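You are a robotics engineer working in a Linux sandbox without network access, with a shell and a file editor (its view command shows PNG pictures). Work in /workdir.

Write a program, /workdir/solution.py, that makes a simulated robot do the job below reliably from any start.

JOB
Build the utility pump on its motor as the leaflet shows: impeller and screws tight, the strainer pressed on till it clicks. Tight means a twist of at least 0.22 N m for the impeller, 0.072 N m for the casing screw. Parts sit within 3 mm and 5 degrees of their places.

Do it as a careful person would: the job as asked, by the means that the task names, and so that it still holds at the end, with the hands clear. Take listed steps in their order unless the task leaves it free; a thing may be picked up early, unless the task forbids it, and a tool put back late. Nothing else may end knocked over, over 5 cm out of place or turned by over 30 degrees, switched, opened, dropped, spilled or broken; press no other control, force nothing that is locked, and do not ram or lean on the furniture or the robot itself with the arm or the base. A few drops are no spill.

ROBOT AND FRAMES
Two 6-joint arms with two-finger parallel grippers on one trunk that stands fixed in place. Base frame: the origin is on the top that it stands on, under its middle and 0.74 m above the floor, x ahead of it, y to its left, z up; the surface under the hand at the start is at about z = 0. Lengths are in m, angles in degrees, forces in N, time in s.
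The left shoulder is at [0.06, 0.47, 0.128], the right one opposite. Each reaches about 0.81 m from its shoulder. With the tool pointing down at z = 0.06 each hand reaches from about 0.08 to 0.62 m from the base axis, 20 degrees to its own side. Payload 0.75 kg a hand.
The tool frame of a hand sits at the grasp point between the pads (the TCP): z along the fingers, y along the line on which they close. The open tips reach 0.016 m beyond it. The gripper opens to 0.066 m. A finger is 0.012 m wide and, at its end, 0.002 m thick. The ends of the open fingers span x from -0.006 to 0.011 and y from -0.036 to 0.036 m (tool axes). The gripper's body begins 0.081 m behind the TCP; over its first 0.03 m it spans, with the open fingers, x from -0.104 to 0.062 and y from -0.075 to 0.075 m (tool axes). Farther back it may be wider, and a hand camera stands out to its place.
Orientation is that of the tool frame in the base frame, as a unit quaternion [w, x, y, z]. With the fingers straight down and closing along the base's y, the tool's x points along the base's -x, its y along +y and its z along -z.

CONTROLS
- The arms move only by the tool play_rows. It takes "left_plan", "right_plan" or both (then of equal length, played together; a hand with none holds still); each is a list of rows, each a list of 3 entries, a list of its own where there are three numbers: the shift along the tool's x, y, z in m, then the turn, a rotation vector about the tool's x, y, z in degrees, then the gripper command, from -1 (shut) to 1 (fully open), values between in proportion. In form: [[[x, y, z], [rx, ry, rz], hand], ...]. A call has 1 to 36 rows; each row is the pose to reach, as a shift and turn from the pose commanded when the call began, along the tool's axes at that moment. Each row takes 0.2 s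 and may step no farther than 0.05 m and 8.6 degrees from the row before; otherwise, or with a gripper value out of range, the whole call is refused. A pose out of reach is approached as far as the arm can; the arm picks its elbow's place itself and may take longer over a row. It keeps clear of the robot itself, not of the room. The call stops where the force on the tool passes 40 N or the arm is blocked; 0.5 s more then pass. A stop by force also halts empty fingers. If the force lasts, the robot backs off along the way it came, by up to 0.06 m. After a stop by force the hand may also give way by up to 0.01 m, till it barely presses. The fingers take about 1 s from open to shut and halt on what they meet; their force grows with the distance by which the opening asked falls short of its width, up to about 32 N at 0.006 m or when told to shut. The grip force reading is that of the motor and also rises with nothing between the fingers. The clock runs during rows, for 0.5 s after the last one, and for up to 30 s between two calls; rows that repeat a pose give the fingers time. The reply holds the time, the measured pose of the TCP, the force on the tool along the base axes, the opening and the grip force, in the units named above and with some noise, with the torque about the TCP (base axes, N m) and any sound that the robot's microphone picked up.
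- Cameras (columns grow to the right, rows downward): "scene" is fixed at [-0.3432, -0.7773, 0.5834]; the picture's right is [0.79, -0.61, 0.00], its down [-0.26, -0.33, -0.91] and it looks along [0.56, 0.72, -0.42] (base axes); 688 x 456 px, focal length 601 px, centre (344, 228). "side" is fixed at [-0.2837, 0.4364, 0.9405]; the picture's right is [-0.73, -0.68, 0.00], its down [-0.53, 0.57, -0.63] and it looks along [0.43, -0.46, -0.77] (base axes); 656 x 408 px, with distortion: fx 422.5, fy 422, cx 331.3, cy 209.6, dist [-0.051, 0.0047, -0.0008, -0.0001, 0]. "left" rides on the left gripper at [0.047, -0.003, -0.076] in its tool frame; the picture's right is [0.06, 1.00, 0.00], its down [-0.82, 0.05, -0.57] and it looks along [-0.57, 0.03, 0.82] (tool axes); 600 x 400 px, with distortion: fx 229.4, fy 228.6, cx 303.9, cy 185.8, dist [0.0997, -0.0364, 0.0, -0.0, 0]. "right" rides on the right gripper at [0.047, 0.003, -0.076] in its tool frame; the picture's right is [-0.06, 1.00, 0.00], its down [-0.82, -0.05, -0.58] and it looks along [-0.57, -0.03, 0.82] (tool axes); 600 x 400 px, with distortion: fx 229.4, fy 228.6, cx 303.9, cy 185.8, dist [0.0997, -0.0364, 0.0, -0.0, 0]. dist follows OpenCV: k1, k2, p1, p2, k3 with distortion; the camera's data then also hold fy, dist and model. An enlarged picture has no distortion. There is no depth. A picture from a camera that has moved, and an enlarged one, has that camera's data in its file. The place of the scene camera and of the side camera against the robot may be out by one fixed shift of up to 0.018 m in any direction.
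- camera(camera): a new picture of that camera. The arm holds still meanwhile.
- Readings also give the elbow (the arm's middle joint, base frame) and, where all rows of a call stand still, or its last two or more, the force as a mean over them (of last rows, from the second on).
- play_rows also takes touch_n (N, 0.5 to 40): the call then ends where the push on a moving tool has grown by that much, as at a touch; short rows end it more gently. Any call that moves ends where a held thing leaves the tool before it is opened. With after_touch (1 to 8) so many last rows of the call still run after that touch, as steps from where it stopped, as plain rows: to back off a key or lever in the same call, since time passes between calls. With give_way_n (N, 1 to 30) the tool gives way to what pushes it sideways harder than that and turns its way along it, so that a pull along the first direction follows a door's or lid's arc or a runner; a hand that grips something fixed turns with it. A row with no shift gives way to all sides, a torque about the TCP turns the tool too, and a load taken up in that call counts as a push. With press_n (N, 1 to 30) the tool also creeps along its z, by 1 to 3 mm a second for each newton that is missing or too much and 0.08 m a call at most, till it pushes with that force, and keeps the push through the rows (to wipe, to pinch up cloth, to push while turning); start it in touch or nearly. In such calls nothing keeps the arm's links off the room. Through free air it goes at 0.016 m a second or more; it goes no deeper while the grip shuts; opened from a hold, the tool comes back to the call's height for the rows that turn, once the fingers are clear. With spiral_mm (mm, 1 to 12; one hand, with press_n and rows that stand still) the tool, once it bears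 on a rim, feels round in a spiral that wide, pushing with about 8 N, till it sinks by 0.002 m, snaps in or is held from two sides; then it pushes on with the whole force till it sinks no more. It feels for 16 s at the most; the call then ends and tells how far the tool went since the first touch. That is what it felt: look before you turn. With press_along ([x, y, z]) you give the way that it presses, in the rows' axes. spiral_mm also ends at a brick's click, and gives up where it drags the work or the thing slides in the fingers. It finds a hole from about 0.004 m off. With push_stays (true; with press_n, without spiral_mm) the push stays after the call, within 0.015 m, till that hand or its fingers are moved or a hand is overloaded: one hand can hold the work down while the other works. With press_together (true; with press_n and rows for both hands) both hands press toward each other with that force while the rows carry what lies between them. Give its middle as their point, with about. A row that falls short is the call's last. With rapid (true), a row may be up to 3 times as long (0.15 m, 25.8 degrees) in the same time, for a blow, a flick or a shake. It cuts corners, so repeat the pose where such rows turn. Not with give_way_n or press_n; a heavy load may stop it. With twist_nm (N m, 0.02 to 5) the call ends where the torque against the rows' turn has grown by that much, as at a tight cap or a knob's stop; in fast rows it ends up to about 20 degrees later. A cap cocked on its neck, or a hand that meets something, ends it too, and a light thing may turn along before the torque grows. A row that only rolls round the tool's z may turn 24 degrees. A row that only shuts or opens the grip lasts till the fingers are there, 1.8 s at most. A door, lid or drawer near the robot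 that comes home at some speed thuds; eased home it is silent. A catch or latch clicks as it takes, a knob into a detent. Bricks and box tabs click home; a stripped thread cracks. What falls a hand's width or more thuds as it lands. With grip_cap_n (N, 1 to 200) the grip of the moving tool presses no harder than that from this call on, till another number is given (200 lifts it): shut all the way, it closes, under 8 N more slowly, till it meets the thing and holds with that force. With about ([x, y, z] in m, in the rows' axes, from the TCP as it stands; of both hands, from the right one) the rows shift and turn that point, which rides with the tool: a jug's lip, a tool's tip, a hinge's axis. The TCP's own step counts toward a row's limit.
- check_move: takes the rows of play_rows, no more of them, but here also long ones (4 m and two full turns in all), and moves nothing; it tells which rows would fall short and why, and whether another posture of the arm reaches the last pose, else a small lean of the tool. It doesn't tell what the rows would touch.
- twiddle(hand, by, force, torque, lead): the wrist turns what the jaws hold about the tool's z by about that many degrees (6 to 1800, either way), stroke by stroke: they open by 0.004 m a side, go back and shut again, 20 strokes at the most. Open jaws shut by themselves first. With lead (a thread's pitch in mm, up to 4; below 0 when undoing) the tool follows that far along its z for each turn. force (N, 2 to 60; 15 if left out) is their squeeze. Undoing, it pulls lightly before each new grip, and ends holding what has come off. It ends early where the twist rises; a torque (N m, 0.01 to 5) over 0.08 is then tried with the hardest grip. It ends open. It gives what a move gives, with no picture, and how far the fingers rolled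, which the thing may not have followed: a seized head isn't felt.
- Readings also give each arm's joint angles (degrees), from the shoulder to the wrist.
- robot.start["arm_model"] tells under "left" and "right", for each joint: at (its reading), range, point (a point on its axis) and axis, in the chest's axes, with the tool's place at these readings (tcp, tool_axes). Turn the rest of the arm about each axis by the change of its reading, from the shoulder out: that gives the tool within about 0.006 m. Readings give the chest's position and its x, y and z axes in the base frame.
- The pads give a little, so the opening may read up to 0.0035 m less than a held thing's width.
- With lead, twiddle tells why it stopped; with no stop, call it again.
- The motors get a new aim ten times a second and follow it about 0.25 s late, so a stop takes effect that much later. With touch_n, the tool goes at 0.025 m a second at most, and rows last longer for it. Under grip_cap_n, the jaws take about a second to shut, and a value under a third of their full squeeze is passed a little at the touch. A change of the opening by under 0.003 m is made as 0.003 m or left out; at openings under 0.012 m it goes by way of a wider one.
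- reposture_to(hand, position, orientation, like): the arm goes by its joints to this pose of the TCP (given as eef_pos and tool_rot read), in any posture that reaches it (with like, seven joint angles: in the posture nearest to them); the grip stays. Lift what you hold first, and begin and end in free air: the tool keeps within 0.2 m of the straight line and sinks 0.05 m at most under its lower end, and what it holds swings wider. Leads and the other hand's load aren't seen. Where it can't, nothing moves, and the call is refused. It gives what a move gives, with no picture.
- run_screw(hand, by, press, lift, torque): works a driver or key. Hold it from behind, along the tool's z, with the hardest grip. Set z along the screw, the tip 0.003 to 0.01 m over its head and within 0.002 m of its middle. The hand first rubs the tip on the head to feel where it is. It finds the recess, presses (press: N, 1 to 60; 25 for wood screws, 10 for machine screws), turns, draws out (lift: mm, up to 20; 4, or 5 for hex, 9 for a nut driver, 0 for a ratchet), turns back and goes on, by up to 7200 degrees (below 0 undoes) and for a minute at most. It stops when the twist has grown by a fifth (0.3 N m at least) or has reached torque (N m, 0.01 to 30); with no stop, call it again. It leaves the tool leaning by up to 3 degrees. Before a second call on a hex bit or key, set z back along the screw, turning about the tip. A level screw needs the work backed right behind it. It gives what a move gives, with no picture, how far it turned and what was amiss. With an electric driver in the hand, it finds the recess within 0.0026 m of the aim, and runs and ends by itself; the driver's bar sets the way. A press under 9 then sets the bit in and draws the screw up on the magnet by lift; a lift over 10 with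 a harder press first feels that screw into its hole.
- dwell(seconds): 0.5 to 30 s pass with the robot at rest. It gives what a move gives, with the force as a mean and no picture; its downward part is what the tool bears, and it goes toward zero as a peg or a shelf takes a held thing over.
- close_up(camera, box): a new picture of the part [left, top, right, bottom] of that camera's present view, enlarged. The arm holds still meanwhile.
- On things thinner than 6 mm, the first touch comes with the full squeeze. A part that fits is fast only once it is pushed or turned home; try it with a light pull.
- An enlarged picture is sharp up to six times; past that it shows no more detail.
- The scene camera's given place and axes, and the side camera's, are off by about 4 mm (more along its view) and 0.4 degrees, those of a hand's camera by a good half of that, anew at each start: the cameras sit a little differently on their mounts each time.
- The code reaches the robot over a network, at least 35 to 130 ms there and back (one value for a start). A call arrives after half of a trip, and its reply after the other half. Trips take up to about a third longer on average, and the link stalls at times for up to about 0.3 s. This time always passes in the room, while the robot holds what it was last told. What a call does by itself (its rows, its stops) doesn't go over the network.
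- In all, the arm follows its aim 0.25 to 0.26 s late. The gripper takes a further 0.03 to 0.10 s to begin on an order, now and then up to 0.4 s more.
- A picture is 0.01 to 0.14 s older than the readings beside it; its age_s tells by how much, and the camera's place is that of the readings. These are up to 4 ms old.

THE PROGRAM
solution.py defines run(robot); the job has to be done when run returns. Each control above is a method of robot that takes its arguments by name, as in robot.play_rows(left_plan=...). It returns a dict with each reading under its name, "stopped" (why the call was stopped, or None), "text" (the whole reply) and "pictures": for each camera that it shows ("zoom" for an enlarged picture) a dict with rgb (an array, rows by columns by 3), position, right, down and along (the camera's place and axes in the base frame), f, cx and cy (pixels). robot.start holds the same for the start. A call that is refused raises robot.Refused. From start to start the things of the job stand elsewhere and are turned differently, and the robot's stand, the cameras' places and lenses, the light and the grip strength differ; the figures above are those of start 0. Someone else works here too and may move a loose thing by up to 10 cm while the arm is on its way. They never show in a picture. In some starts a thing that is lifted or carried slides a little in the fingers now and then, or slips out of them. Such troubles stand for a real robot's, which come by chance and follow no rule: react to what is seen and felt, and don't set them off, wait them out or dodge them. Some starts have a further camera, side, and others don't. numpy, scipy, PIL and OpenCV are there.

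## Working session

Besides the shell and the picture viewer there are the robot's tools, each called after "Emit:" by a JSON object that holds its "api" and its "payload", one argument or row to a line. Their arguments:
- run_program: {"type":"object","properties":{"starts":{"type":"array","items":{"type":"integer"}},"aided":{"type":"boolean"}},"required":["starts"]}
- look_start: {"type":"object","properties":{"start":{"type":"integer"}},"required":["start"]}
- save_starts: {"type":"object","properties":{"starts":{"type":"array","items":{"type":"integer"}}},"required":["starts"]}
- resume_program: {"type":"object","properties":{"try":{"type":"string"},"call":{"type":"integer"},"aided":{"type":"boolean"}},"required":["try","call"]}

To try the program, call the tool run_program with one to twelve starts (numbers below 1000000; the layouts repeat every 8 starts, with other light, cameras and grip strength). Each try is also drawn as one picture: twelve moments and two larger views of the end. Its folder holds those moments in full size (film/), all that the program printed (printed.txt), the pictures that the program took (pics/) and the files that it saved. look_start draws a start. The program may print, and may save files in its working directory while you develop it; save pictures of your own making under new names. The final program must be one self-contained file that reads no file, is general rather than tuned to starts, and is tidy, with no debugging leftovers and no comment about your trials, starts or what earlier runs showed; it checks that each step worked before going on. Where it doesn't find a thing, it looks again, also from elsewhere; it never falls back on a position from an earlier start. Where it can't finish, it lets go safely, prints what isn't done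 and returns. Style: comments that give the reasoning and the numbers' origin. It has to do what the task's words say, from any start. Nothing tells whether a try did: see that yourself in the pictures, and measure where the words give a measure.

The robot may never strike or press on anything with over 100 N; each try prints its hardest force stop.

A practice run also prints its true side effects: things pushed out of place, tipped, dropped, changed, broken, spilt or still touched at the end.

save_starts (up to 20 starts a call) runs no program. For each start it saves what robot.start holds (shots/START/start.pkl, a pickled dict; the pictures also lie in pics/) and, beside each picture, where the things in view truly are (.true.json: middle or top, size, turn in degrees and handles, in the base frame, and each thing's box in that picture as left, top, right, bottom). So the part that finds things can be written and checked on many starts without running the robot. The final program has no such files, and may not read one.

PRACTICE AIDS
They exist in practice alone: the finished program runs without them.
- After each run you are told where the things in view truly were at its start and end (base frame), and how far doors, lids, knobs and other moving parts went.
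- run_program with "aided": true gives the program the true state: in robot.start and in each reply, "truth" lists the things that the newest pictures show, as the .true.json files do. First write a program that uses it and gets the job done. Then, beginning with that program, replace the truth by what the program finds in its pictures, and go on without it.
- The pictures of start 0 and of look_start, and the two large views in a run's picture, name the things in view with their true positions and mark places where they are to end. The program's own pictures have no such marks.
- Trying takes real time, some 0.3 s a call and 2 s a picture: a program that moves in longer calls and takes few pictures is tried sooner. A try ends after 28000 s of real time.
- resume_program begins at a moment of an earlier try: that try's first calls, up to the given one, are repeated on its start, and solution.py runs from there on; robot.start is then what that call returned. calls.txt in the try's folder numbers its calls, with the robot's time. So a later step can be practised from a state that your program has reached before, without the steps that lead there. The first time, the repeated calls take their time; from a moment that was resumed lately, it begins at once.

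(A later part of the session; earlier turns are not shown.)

View /workdir/v/side8.png

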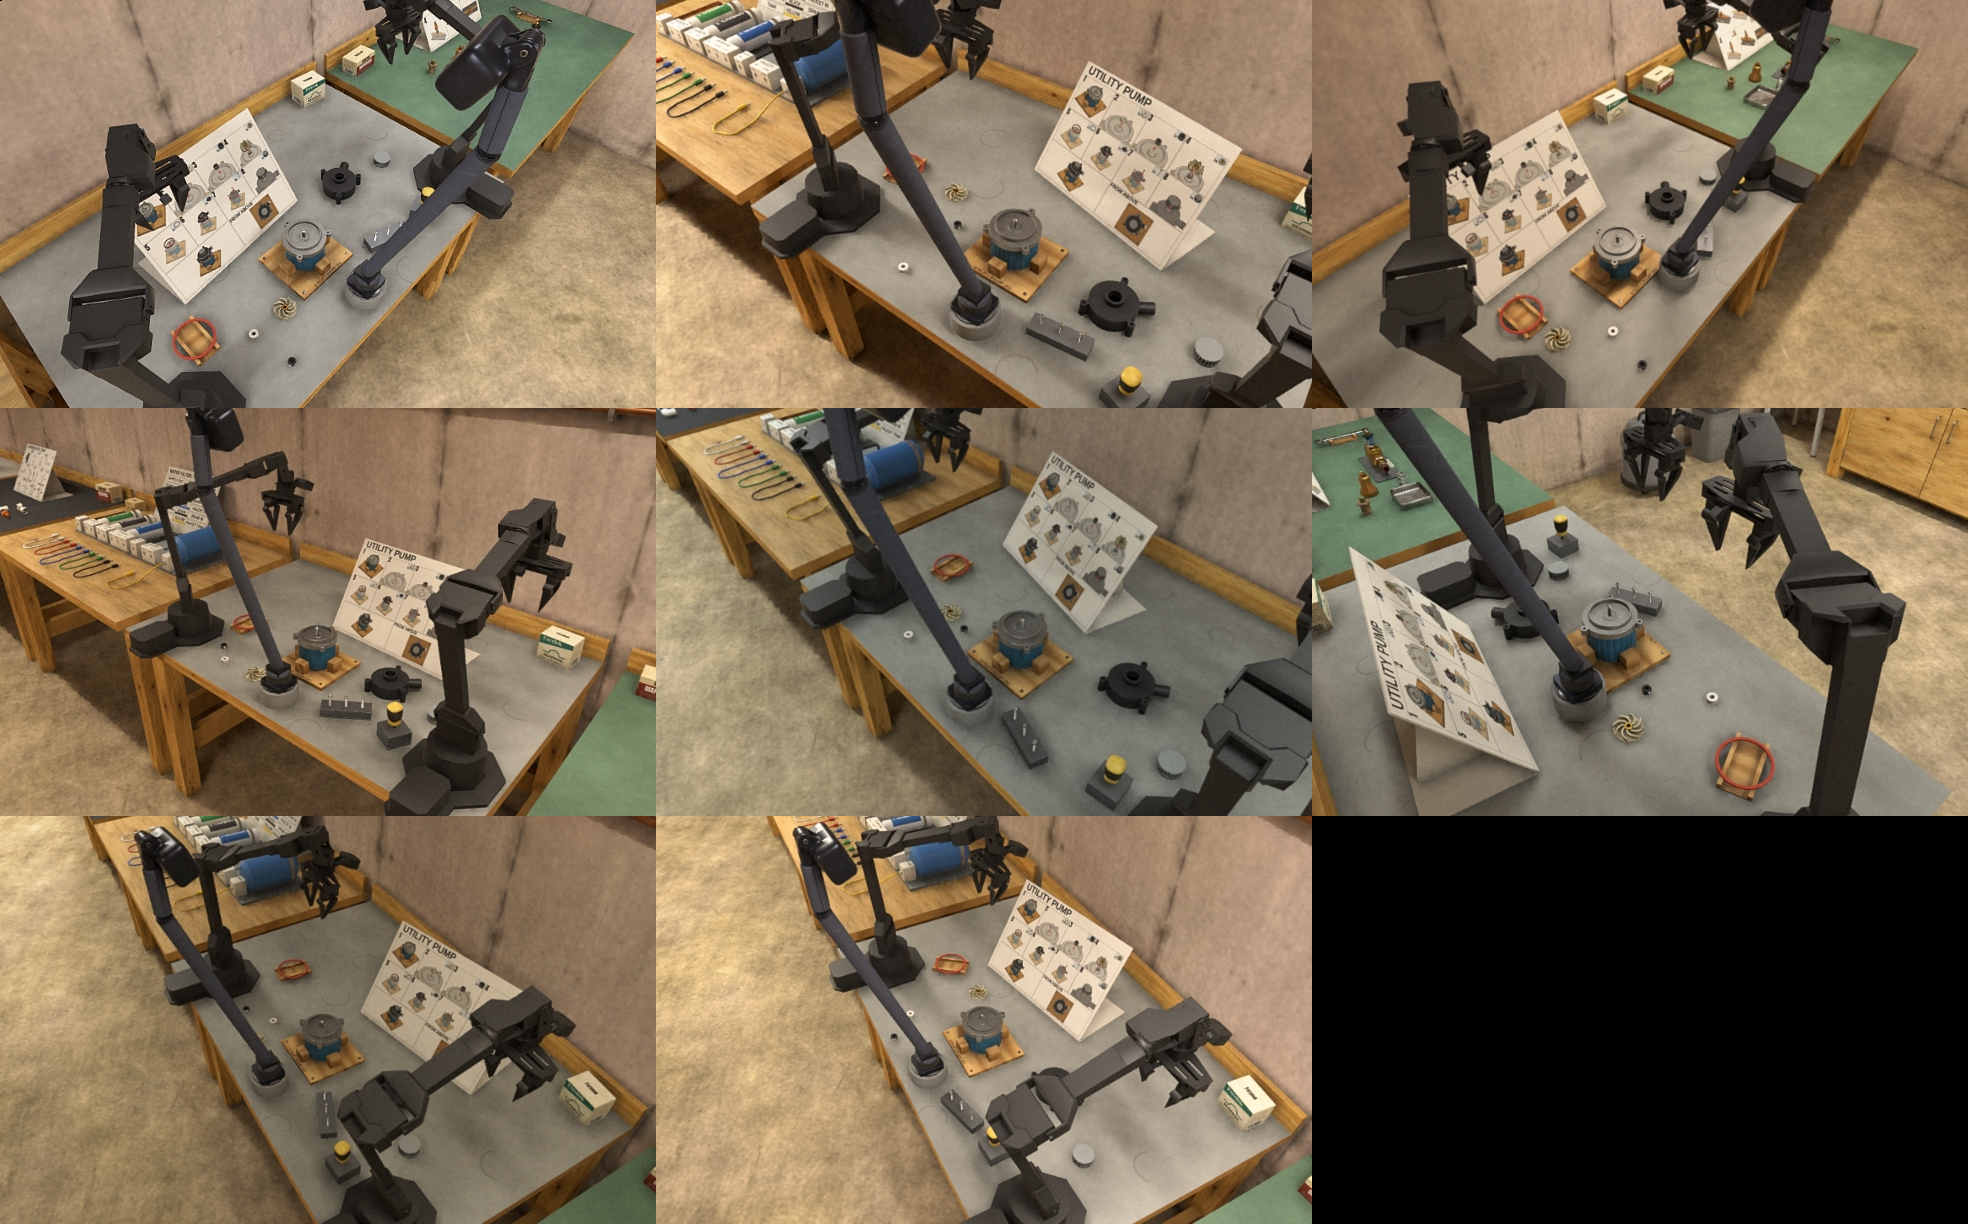

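View /workdir/v/scene8.png

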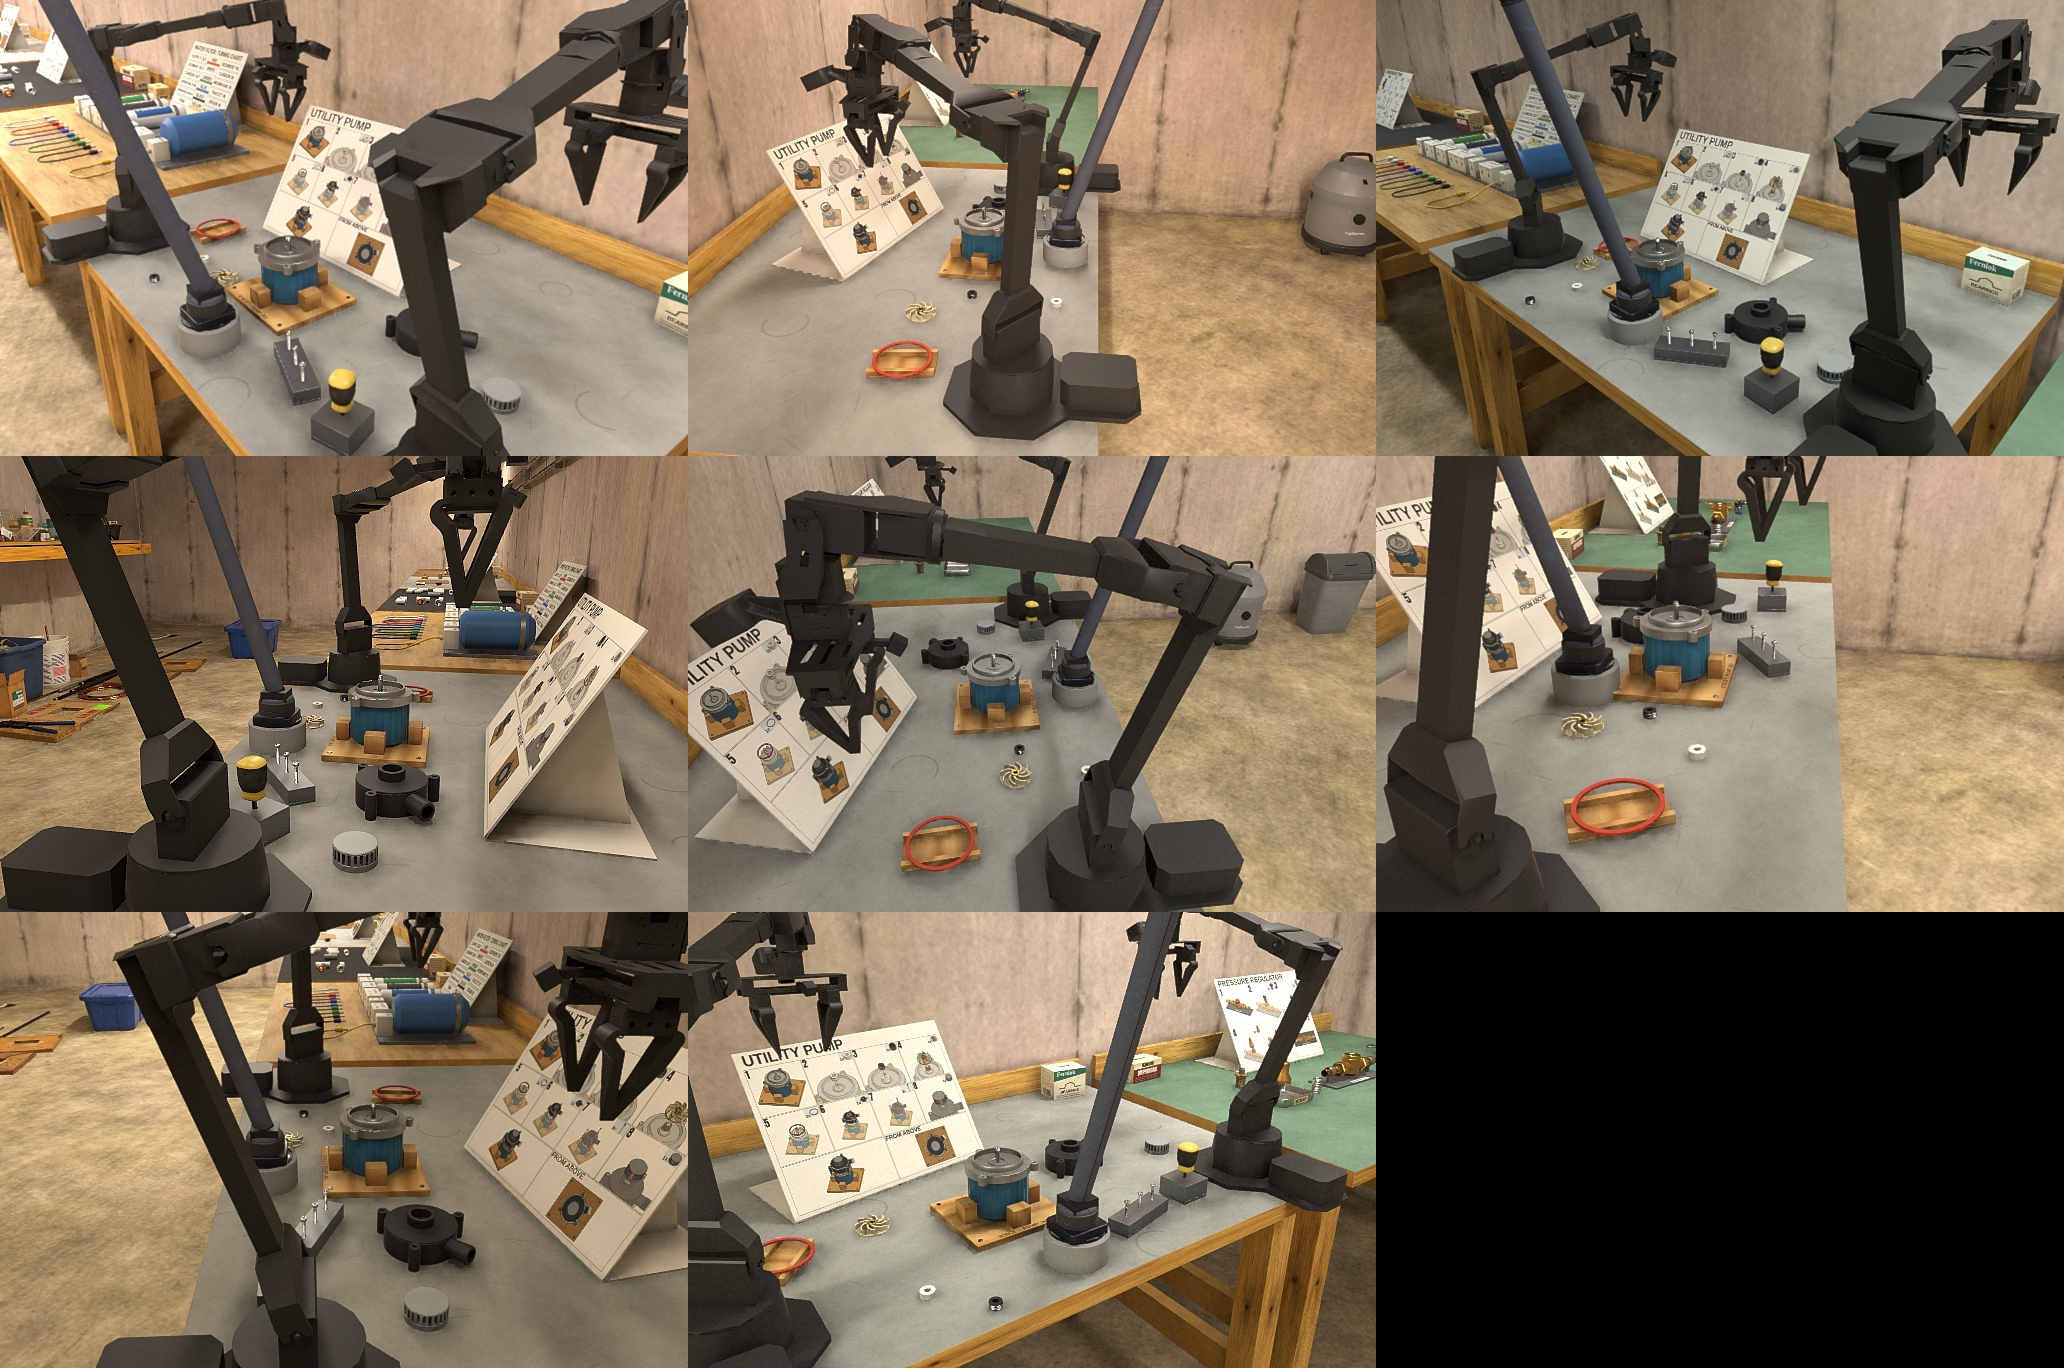

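```bash
cd /workdir; cat > solution.py <<'EOF'
import os, pickle, time
import numpy as np
def run(robot):
    print(os.getcwd(), os.listdir('.'), os.path.exists('/workdir/shots'))
    print([m for m in dir(robot) if not m.startswith('_')])
    print(robot.start.get('truth'))
    for box in ([40,100,300,310],[50,130,150,200],[110,130,210,200],[180,110,280,190],[60,190,160,260],[130,180,230,250],[190,160,290,230],[110,230,210,300],[190,195,290,265],[240,220,380,340],[165,290,215,335],[225,365,255,395],[292,377,322,407],[350,220,420,270],[450,220,490,250],[415,270,485,330],[470,220,530,300],[0,315,80,375]):
        r=robot.close_up(camera='scene',box=box)
        p=r['pictures']['zoom']
        print({k:(v if k!='rgb' else v.shape) for k,v in p.items()})
    print(r)
EOF
```

```text
(no output)
```

Emit:
{"api": "run_program", "payload": {
  "starts": [7],
  "aided": true
}}

```text
start 7: the program ran to its end; ended at 2 s after 18 calls; force stops 0; side effects: none; picture: runs/003_start7/film.png
truly, at the start (base frame, m): seal seat middle [0.036, 0.229, 0.005], turned -107.0 degrees; shaft seal middle [-0.038, 0.166, 0.006], turned -94.0 degrees; casing gasket middle [0.231, 0.377, 0.016], turned -128.0 degrees; volute casing middle [0.281, -0.207, 0.025], turned -89.0 degrees; impeller middle [0.257, 0.225, 0.006], turned -76.0 degrees; casing screw middle [0.017, -0.115, 0.029], turned -76.0 degrees; casing screw middle [0.027, -0.154, 0.029], turned -76.0 degrees; casing screw middle [0.037, -0.193, 0.029], turned -76.0 degrees; inlet strainer middle [0.228, -0.396, 0.012], turned -61.0 degrees; leaflet middle [0.476, 0.14, 0.133], turned -79.0 degrees; gasket rest middle [0.231, 0.377, 0.007], turned -128.0 degrees; stubby screwdriver middle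 [0.05, -0.284, 0.054], turned 83.0 degrees; driver holder middle [0.052, -0.287, 0.018], turned -87.0 degrees
truly, at the end (base frame, m): seal seat middle [0.036, 0.229, 0.005], turned -107.0 degrees; shaft seal middle [-0.038, 0.166, 0.006], turned -94.0 degrees; casing gasket middle [0.231, 0.377, 0.016], turned -128.0 degrees; volute casing middle [0.281, -0.207, 0.025], turned -89.0 degrees; impeller middle [0.257, 0.225, 0.006], turned -76.0 degrees; casing screw middle [0.017, -0.115, 0.029], turned -76.0 degrees; casing screw middle [0.027, -0.154, 0.029], turned -76.0 degrees; casing screw middle [0.037, -0.193, 0.029], turned -76.0 degrees; inlet strainer middle [0.228, -0.396, 0.012], turned -61.0 degrees; leaflet middle [0.476, 0.14, 0.133], turned -79.0 degrees; gasket rest middle [0.231, 0.377, 0.007], turned -128.0 degrees; stubby screwdriver middle [0.05, -0.284, 0.054], turned 83.0 degrees; driver holder middle [0.052, -0.287, 0.018], turned -87.0 degrees
 {'name': 'casing screw', 'centre': [0.017, -0.115, 0.029], 'size': [0.009, 0.009, 0.049], 'yaw': -76.0, 'tilt': 0, 'foot_top_z': [0.004, 0.053]}, {'name': 'casing screw', 'centre': [0.027, -0.154, 0.029], 'size': [0.009, 0.009, 0.049], 'yaw': -76.0, 'tilt': 0, 'foot_top_z': [0.004, 0.053]}, {'name': 'casing screw', 'centre': [0.037, -0.193, 0.029], 'size': [0.009, 0.009, 0.049], 'yaw': -76.0, 'tilt': 0, 'foot_top_z': [0.004, 0.053]}, {'name': 'inlet strainer', 'centre': [0.228, -0.396, 0.012], 'size': [0.052, 0.052, 0.024], 'yaw': -61.0, 'tilt': 0, 'foot_top_z': [0.0, 0.024]}, {'name': 'leaflet', 'centre': [0.476, 0.14, 0.133], 'size': [0.42, 0.193, 0.265], 'yaw': -79.0, 'tilt': 0, 'foot_top_z': [0.0, 0.265]}, {'name': 'gasket rest', 'centre': [0.231, 0.377, 0.007], 'size': [0.06, 0.11, 0.014],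 'yaw': -128.0, 'tilt': 0, 'foot_top_z': [0.0, 0.014]}, {'name': 'stubby screwdriver', 'centre': [0.05, -0.284, 0.054], 'size': [0.095, 0.036, 0.033], 'yaw': 83.0, 'tilt': 83, 'foot_top_z': [0.005, 0.104], 'handles': [[0.05, -0.287, 0.08]]}, {'name': 'driver holder', 'centre': [0.052, -0.287, 0.018], 'size': [0.06, 0.06, 0.036], 'yaw': -87.0, 'tilt': 0, 'foot_top_z': [0.0, 0.036]}], 'pictures': {'zoom': {'position': array([-0.6288,  0.5141,  0.5195]), 'right': array([-0.5644, -0.8255,  0.    ]), 'down': array([-0.3023,  0.2067, -0.9305]), 'along': array([ 0.7682, -0.5252, -0.3662]), 'f': 4675.5, 'cx': 2614.4, 'cy': -661.2, 'age_s': 0.041, 'rgb': array([[[157, 156, 139],
        [158, 153, 137],
        [156, 152, 138],
        ...,
        [205, 200, 176],
        [202, 196, 176],
        [200, 198, 175]],

       [[139, 136, 123],
        [134, 127, 114],
        [129, 123, 108],
        ...,
        [208, 202, 179],
        [205, 199, 179],
        [204, 199, 178]],

       [[ 93,  88,  73],
        [ 89,  81,  69],
        [ 85,  80,  65],
        ...,
        [205, 199, 177],
        [205, 201, 180],
        [209, 204, 181]],

       ...,

       [[ 60,  54,  43],
        [ 61,  55,  44],
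        [ 60,  54,  44],
        ...,
        [ 67,  61,  55],
        [ 67,  61,  54],
        [ 70,  64,  56]],

       [[ 59,  54,  42],
        [ 63,  56,  45],
        [ 62,  53,  45],
        ...,
        [ 68,  65,  57],
        [ 70,  64,  57],
        [ 70,  63,  55]],

       [[ 56,  52,  41],
        [ 60,  55,  44],
        [ 62,  55,  45],
        ...,
        [ 66,  63,  57],
        [ 68,  60,  54],
        [ 65,  58,  50]]], shape=(456, 688, 3), dtype=uint8)}}}
```

```bash
cd /workdir; ls runs/003_start7 runs/003_start7/pics; head -c 2500 runs/003_start7/printed.txt; cat runs/003_start7/calls.txt | head -5; python3 -c "
from PIL import Image
import glob
fs=sorted(glob.glob('runs/003_start7/pics/*zoom*.png'))
print(len(fs))
for k in range(2):
  W=Image.new('RGB',(688*3,456*3))
  for i,f in enumerate(fs[k*9:k*9+9]): W.paste(Image.open(f),((i%3)*688,(i//3)*456))
  W.save(f'v/z{k}.png')
"
```

```text
runs/003_start7:
calls.txt
film
film.png
pics
printed.txt
solution.py

runs/003_start7/pics:
000_left.json
000_left.png
000_right.json
000_right.png
000_scene.json
000_scene.png
000_side.json
000_side.png
001_zoom.json
001_zoom.png
002_zoom.json
002_zoom.png
003_zoom.json
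003_zoom.png
004_zoom.json
004_zoom.png
005_zoom.json
005_zoom.png
006_zoom.json
006_zoom.png
007_zoom.json
007_zoom.png
008_zoom.json
008_zoom.png
009_zoom.json
009_zoom.png
010_zoom.json
010_zoom.png
011_zoom.json
011_zoom.png
012_zoom.json
012_zoom.png
013_zoom.json
013_zoom.png
014_zoom.json
014_zoom.png
015_zoom.json
015_zoom.png
016_zoom.json
016_zoom.png
017_zoom.json
017_zoom.png
018_zoom.json
018_zoom.png
/workdir/runs/003_start7 ['.link', 'solution.py', 'printed.txt', 'pics'] True
['Refused', 'start']
[{'name': 'seal seat', 'centre': [0.036, 0.229, 0.005], 'size': [0.022, 0.022, 0.01], 'yaw': -107.0, 'tilt': 0, 'foot_top_z': [0.0, 0.01]}, {'name': 'shaft seal', 'centre': [-0.038, 0.166, 0.006], 'size': [0.019, 0.019, 0.011], 'yaw': -94.0, 'tilt': 0, 'foot_top_z': [0.0, 0.011]}, {'name': 'casing gasket', 'centre': [0.231, 0.377, 0.016], 'size': [0.098, 0.098, 0.004], 'yaw': -128.0, 'tilt': 0, 'foot_top_z': [0.014, 0.018]}, {'name': 'volute casing', 'centre': [0.281, -0.207, 0.025], 'size': [0.136, 0.117, 0.05], 'yaw': -89.0, 'tilt': 0, 'foot_top_z': [0.0, 0.05]}, {'name': 'impeller', 'centre': [0.257, 0.225, 0.006], 'size': [0.055, 0.055, 0.012], 'yaw': -76.0, 'tilt': 0, 'foot_top_z': [0.0, 0.012]}, {'name': 'casing screw', 'centre': [0.017, -0.115, 0.029], 'size': [0.009, 0.009, 0.049], 'yaw': -76.0, 'tilt': 0, 'foot_top_z': [0.004, 0.053]}, {'name': 'casing screw', 'centre': [0.027, -0.154, 0.029], 'size': [0.009, 0.009, 0.049], 'yaw': -76.0, 'tilt': 0, 'foot_top_z': [0.004, 0.053]}, {'name': 'casing screw', 'centre': [0.037, -0.193, 0.029], 'size': [0.009, 0.009, 0.049], 'yaw': -76.0, 'tilt': 0, 'foot_top_z': [0.004, 0.053]}, {'name': 'inlet strainer', 'centre': [0.228, -0.396, 0.012], 'size': [0.052, 0.052, 0.024], 'yaw': -61.0, 'tilt': 0, 'foot_top_z': [0.0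, 0.024]}, {'name': 'leaflet', 'centre': [0.476, 0.14, 0.133], 'size': [0.42, 0.193, 0.265], 'yaw': -79.0, 'tilt': 0, 'foot_top_z': [0.0, 0.265]}, {'name': 'gasket rest', 'centre': [0.231, 0.377, 0.007], 'size': [0.06, 0.11, 0.014], 'yaw': -128.0, 'tilt': 0, 'foot_top_z': [0.0, 0.014]}, {'name': 'stubby screwdriver', 'centre': [0.05, -0.284, 0.054], 'size': [0.095, 0.036, 0.033], 'yaw': 83.0, 'tilt': 83, 'foot_top_z': [0.005, 0.104], 'handles': [[0.05, -0.287, 0.08]]}, {'name': 'driver holder', 'centre': [0.052, -0.287, 0.018], 'size': [0.06, 0.06, 0.036], 'yaw': -87.0, 'tilt': 0, 'foot_top_z': [0.0, 0.036]}]
{'position': array([-0.6288,  0.5141,  0.5195]), 'right': array([-0.5644, -0.8255,  0.    ]), 'down': array([-0.3023,  0.2067, -0.9305]), 'along': array([ 0.7682, -0.5252, -0.3662]), 'f': 1335.9, 'cx': 721.8, 'cy': 277.9, 'age_s': 0.025, 'rgb': (456, 688, 3)}
{'position': array([-0.6288,  0.5141,  0.5195]), 'right': array([-0.5644, -0.8255,  0.    ]), 'down': array([-0.3023,  0.2067, -0.9305]), 'along': array([ 0.7682, -0.5252, -0.3662]), 'f': 4007.6, 'cx': 1933.5, 'cy': 638.4, 'age_s': 0.032, '1 0.1 s close_up
2 0.2 s close_up
3 0.4 s close_up
4 0.5 s close_up
5 0.7 s close_up
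18
```

View /workdir/v/z0.png

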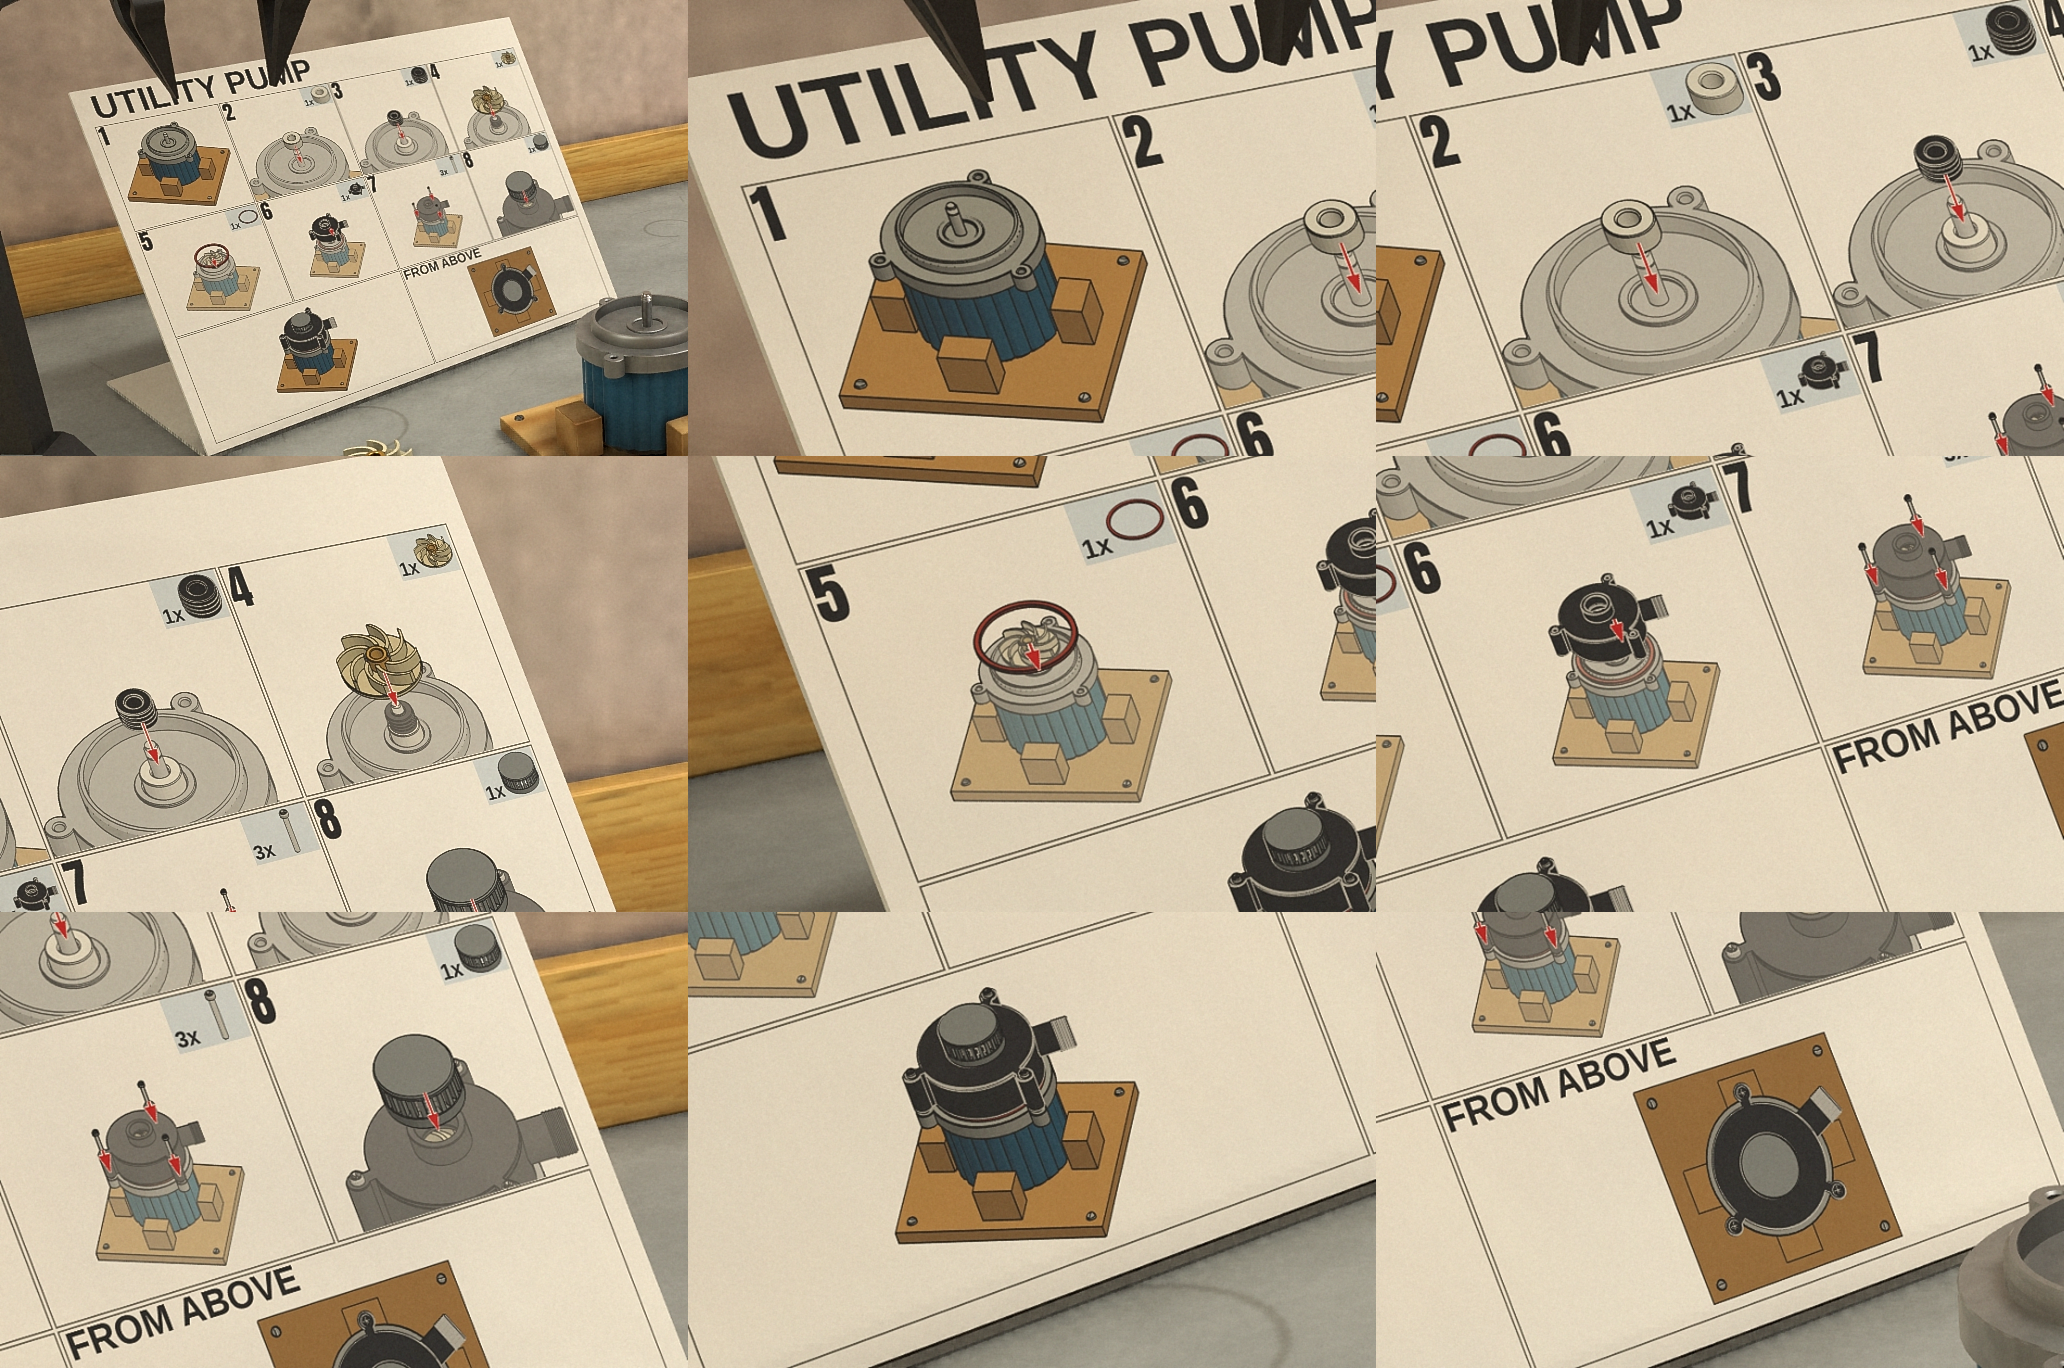

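View /workdir/v/z1.png

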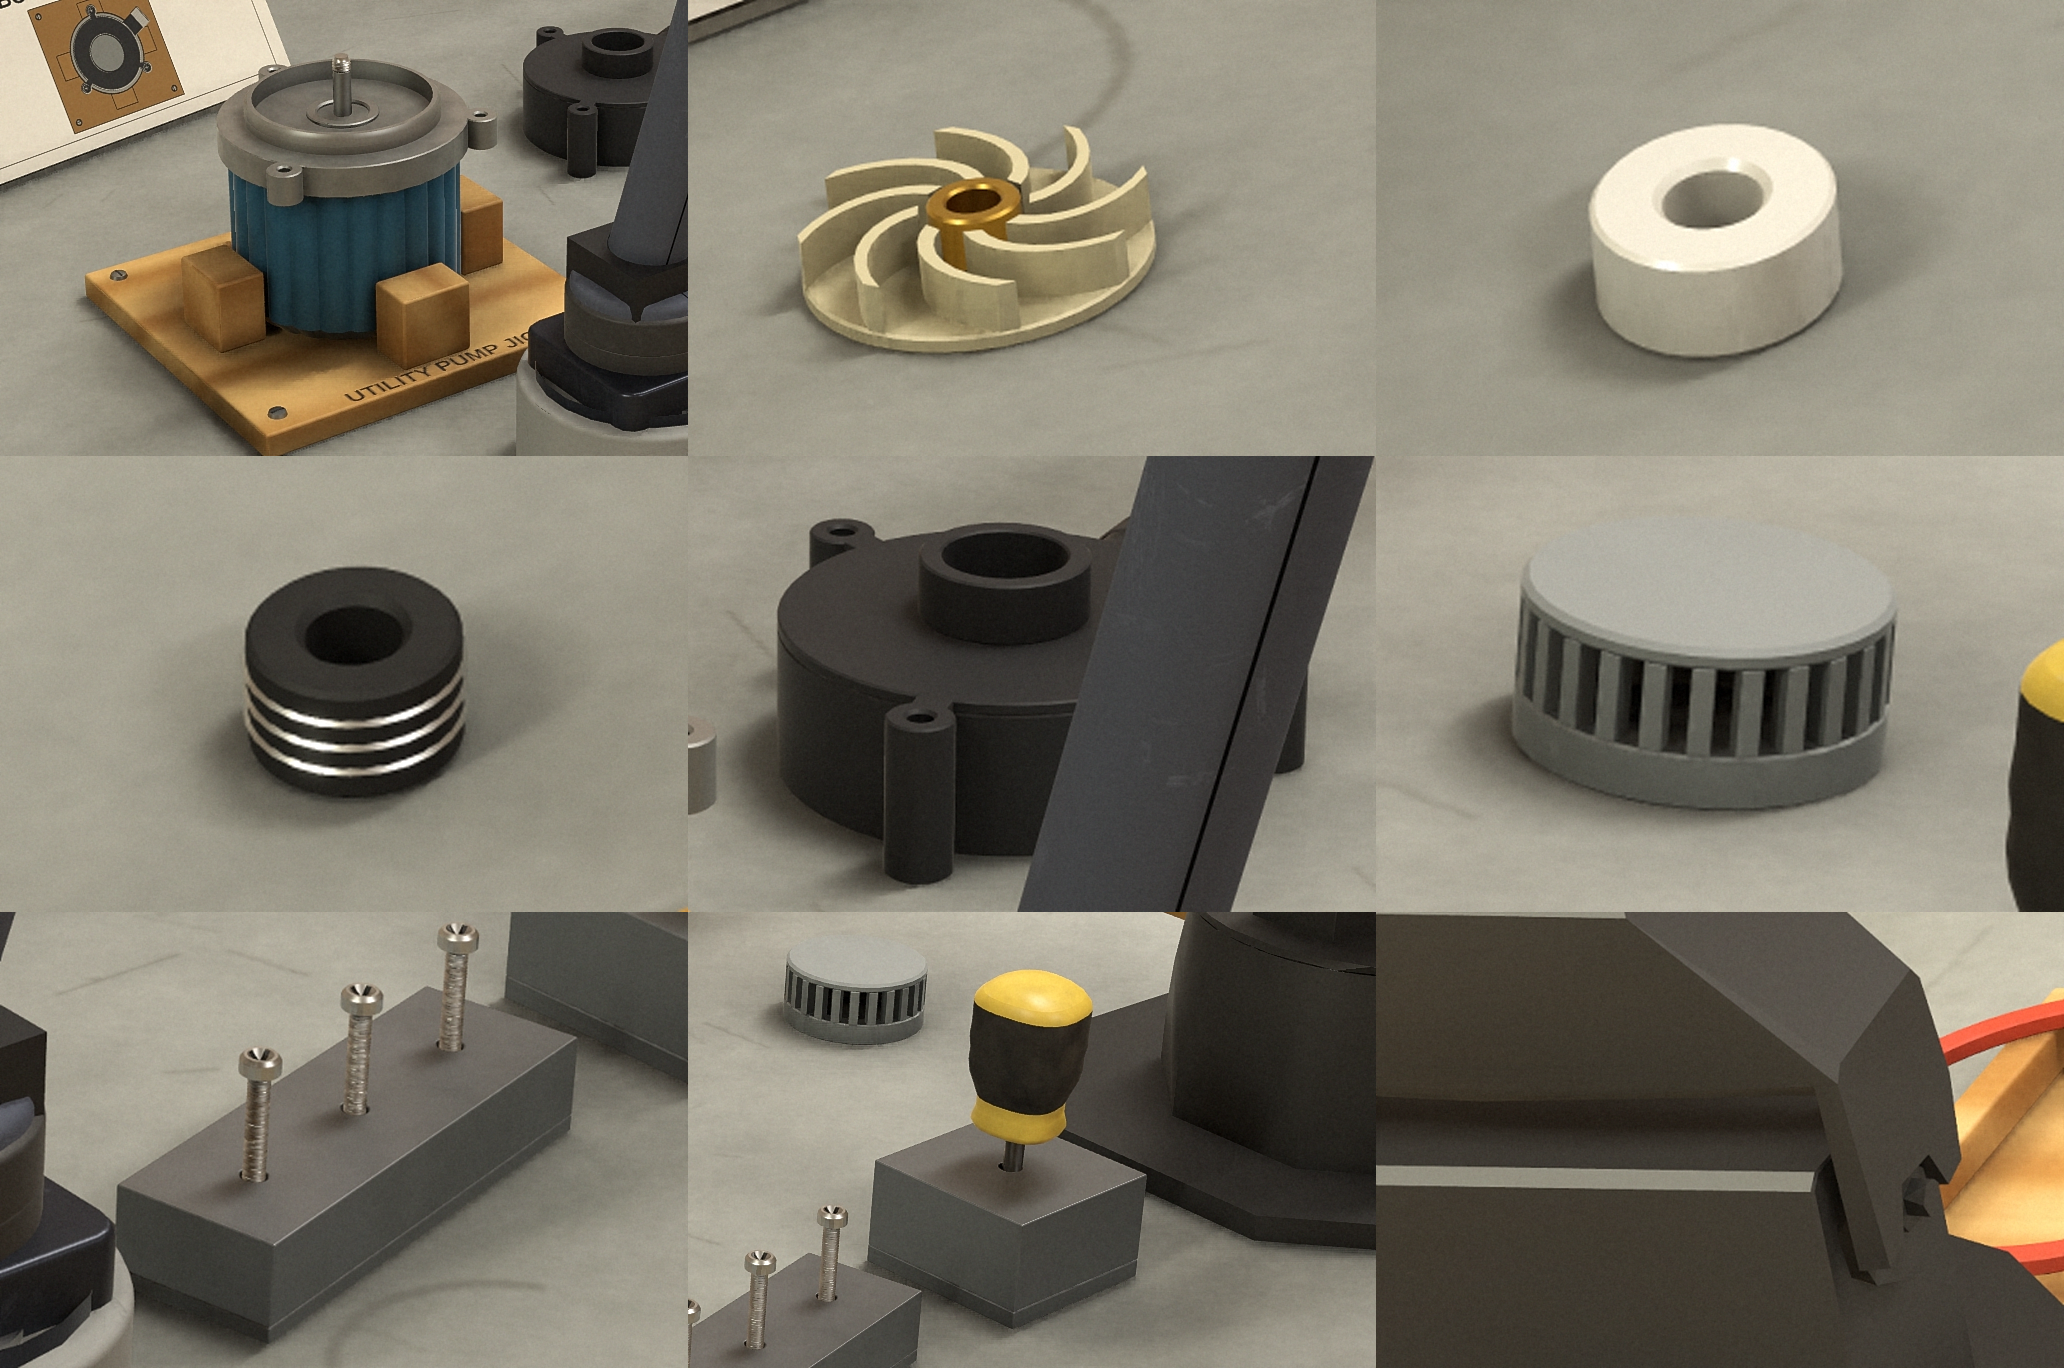

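```bash
cd /workdir; mkdir -p dev; cat > dev/x0.py <<'EOF'
import numpy as np, time, pickle
from scipy.spatial.transform import Rotation as Rot
def q2R(q): return Rot.from_quat([q[1],q[2],q[3],q[0]]).as_matrix()
def R2q(R):
    x,y,z,w=Rot.from_matrix(R).as_quat(); return [w,x,y,z]
def down(yaw):
    # yaw: heading in which the camera looks
    return Rot.from_euler('z',yaw,degrees=True).as_matrix()@np.diag([-1.,1,-1])
class Arm:
    def __init__(s,robot,name):
        s.r=robot; s.n=name; s.last=robot.start
        s.p=np.array(robot.start[name+'_eef_pos']); s.R=q2R(robot.start[name+'_tool_rot']); s.g=1.0
    def rows(s,p,R,g=None,step=0.03,ang=8,hold=0):
        g=s.g if g is None else g
        d=s.R.T@(np.array(p)-s.p); rv=Rot.from_matrix(s.R.T@R).as_rotvec(degrees=True)
        n=int(max(1,np.ceil(np.linalg.norm(d)/step),np.ceil(np.linalg.norm(rv)/ang)))
        rows=[[list(d*(i+1)/n),list(rv*(i+1)/n),g] for i in range(n)]
        return rows+[rows[-1]]*hold
    def go(s,p,R,g=None,step=0.03,ang=8,hold=0,**kw):
        rows=s.rows(p,R,g,step,ang,hold)
        t=time.time()
        r=s.r.play_rows(**{s.n+'_plan':rows},**kw)
        s.p=np.array(p,float); s.R=R; s.g=rows[-1][2]; s.last=r
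        e=np.array(r[s.n+'_eef_pos'])-s.p; er=Rot.from_matrix(q2R(r[s.n+'_tool_rot'])@R.T).as_rotvec(degrees=True)
        print('go',s.n,np.round(p,4),'err mm',np.round(e*1000,1),'deg',np.round(er,2),'F',r[s.n+'_ft_force'],'stop',r['stopped'],'t',r['t'],'real %.1f'%(time.time()-t),list(r.get('pictures',{})))
        return r
EOF
cat > solution.py <<'EOF'
import sys; sys.path.insert(0,'/workdir/dev')
from x0 import *
def run(robot):
    L=Arm(robot,'left')
    r=L.go([0.17,0.15,0.28],down(-90))
    print(r['text']); print([k for k in r])
    t=time.time(); r=robot.camera(camera='left'); print(time.time()-t); print(r['text'])
    print(robot.check_move(left_plan=L.rows([0.0,0.05,0.05],down(-90))))
    r=L.go([0.17,0.10,0.22],down(-90),hold=2)
    print(r['text'])
    robot.camera(camera='left')
    r=L.go([0.17,0.02,0.19],down(-90),hold=2)
    robot.camera(camera='left')
    t=time.time(); r=robot.close_up(camera='left',box=[150,0,450,200]); print(time.time()-t)
    print({k:(v if k!='rgb' else v.shape) for k,v in r['pictures']['zoom'].items()})
    for i in range(8):
        L.go(L.p+[0.001,0,0],L.R)
    for i in range(8):
        L.go(L.p-[0.001,0,0],L.R)
    for i in range(8):
        L.go(L.p+[0,0.001,0],L.R)
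    for i in range(8):
        L.go(L.p-[0,0.001,0],L.R)
    for i in range(8):
        L.go(L.p+[0,0,0.001],L.R)
    for i in range(8):
        L.go(L.p-[0,0,0.001],L.R)
    r=robot.dwell(seconds=2); print(r['text'])
    robot.camera(camera='scene')
EOF
```

```text
(no output)
```

Emit:
{"api": "run_program", "payload": {
  "starts": [7]
}}

```text
start 7: the program ran to its end; ended at 50 s after 58 calls; force stops 0; side effects: none; picture: runs/004_start7/film.png
truly, at the start (base frame, m): seal seat middle [0.036, 0.229, 0.005], turned -107.0 degrees; shaft seal middle [-0.038, 0.166, 0.006], turned -94.0 degrees; casing gasket middle [0.231, 0.377, 0.016], turned -128.0 degrees; volute casing middle [0.281, -0.207, 0.025], turned -89.0 degrees; impeller middle [0.257, 0.225, 0.006], turned -76.0 degrees; casing screw middle [0.017, -0.115, 0.029], turned -76.0 degrees; casing screw middle [0.027, -0.154, 0.029], turned -76.0 degrees; casing screw middle [0.037, -0.193, 0.029], turned -76.0 degrees; inlet strainer middle [0.228, -0.396, 0.012], turned -61.0 degrees; leaflet middle [0.476, 0.14, 0.133], turned -79.0 degrees; gasket rest middle [0.231, 0.377, 0.007], turned -128.0 degrees; stubby screwdriver middle [0.05, -0.284, 0.054], turned 83.0 degrees; driver holder middle [0.052, -0.287, 0.018], turned -87.0 degrees
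truly, at the end (base frame, m): seal seat middle [0.036, 0.229, 0.005], turned -107.0 degrees; shaft seal middle [-0.038, 0.166, 0.006], turned -94.0 degrees; casing gasket middle [0.231, 0.377, 0.016], turned -128.0 degrees; volute casing middle [0.281, -0.207, 0.025], turned -89.0 degrees; impeller middle [0.257, 0.225, 0.006], turned -76.0 degrees; casing screw middle [0.017, -0.115, 0.029], turned -76.0 degrees; casing screw middle [0.027, -0.154, 0.029], turned -76.0 degrees; casing screw middle [0.037, -0.193, 0.029], turned -76.0 degrees; inlet strainer middle [0.228, -0.396, 0.012], turned -61.0 degrees; screw holder middle [0.027, -0.154, 0.012], turned -76.0 degrees; leaflet middle [0.476, 0.14, 0.133], turned -79.0 degrees; stubby screwdriver middle [0.05, -0.284, 0.054], turned 83.0 degrees; driver holder middle [0.052, -0.287, 0.018], turned -87.0 degrees; gasket rest middle [0.231, 0.377, 0.007], turned -128.0 degrees
.193] err mm [ 2.5  2.1 -4.7] deg [ 0.81 -0.49  0.16] F [-1.8, 11.6, -3.8] stop None t 36.4 real 0.5 []
go left [0.17  0.02  0.194] err mm [ 2.1  2.4 -4.4] deg [ 0.89 -0.57  0.16] F [-2.8, 12.5, -4.9] stop None t 37.2 real 0.7 []
go left [0.17  0.02  0.195] err mm [ 2.4  2.3 -4. ] deg [ 0.89 -0.57  0.16] F [-2.2, 12.3, -5.0] stop None t 38.1 real 0.6 []
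go left [0.17  0.02  0.196] err mm [ 2.4  2.2 -4.8] deg [ 0.81 -0.49  0.16] F [-2.1, 11.9, -5.7] stop None t 38.9 real 0.5 []
go left [0.17  0.02  0.197] err mm [ 2.1  2.  -3.7] deg [ 0.81 -0.49  0.16] F [-1.7, 13.5, -5.4] stop None t 39.7 real 0.5 []
go left [0.17  0.02  0.198] err mm [ 2.   2.1 -4.6] deg [ 0.81 -0.49  0.16] F [-1.3, 8.7, -3.5] stop None t 40.6 real 0.5 []
go left [0.17  0.02  0.197] err mm [ 2.   2.3 -3.5] deg [ 0.89 -0.57  0.16] F [-2.9, 12.2, -5.9] stop None t 41.4 real 0.6 []
go left [0.17  0.02  0.196] err mm [ 2.   2.2 -2.4] deg [ 0.89 -0.57  0.16] F [-0.6, 5.8, -2.4] stop None t 42.2 real 0.8 []
go left [0.17  0.02  0.195] err mm [ 2.1  1.6 -1.4] deg [ 0.73 -0.57  0.16] F [-1.4, 4.0, -1.2] stop None t 43.1 real 0.5 []
go left [0.17  0.02  0.194] err mm [ 2.5  0.4 -0.4] deg [ 0.41 -0.57  0.16] F [0.7, 0.8, 1.5] stop None t 43.9 real 0.5 []
go left [0.17  0.02  0.193] err mm [ 2.6 -0.2  0.3] deg [ 0.24 -0.73  0.08] F [1.0, -3.9, 3.6] stop None t 44.8 real 0.5 []
go left [0.17  0.02  0.192] err mm [ 2.8 -1.   1.2] deg [ 0.   -0.65  0.16] F [0.6, -3.8, 4.6] stop None t 45.6 real 0.5 []
go left [0.17  0.02  0.191] err mm [ 2.5 -0.4 -0.3] deg [ 0.24 -0.73  0.08] F [2.3, -5.6, 4.3] stop None t 46.4 real 0.5 []
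go left [0.17 0.02 0.19] err mm [ 2.5 -0.4  0.5] deg [ 0.24 -0.73  0.08] F [1.1, -3.4, 2.1] stop None t 47.3 real 0.8 []
t: 49.9
left_eef_pos: [0.1725, 0.0198, 0.1902]
left_tool_rot: [0.003, 0.707, 0.708, 0.006]
left_ft_force: [2.4, -3.4, 2.9]
left_mean force: [1.28, -3.24, 2.79]
left_torque: [0.06, 0.01, -0.09]
left_grip_width: 0.066
left_gripper_force: 0.1
left_joint angles: [76.3, 21.3, 0.0, 67.9, -0.7, 90.9, -13.7]
left_elbow: [0.099, 0.3102, 0.3861]
right_eef_pos: [0.3009, -0.4697, 0.3242]
right_tool_rot: [-0.009, 0.0, 1.0, 0.0]
right_ft_force: [-0.1, 0.5, 0.0]
right_mean force: [-0.27, 0.24, -0.18]
right_torque: [0.02, -0.02, 0.01]
right_grip_width: 0.066
right_gripper_force: 0.1
right_joint angles: [0.1, -18.9, 0.0, 90.9, 0.0, 109.1, 0.0]
right_elbow: [0.0189, -0.47, 0.4308]
chest position: [0.0001, -0.0, 0.1281]
chest axes: [[1.0, 0.0, 0.0], [0.0, 1.0, 0.0], [0.0, 0.0, 1.0]]
```

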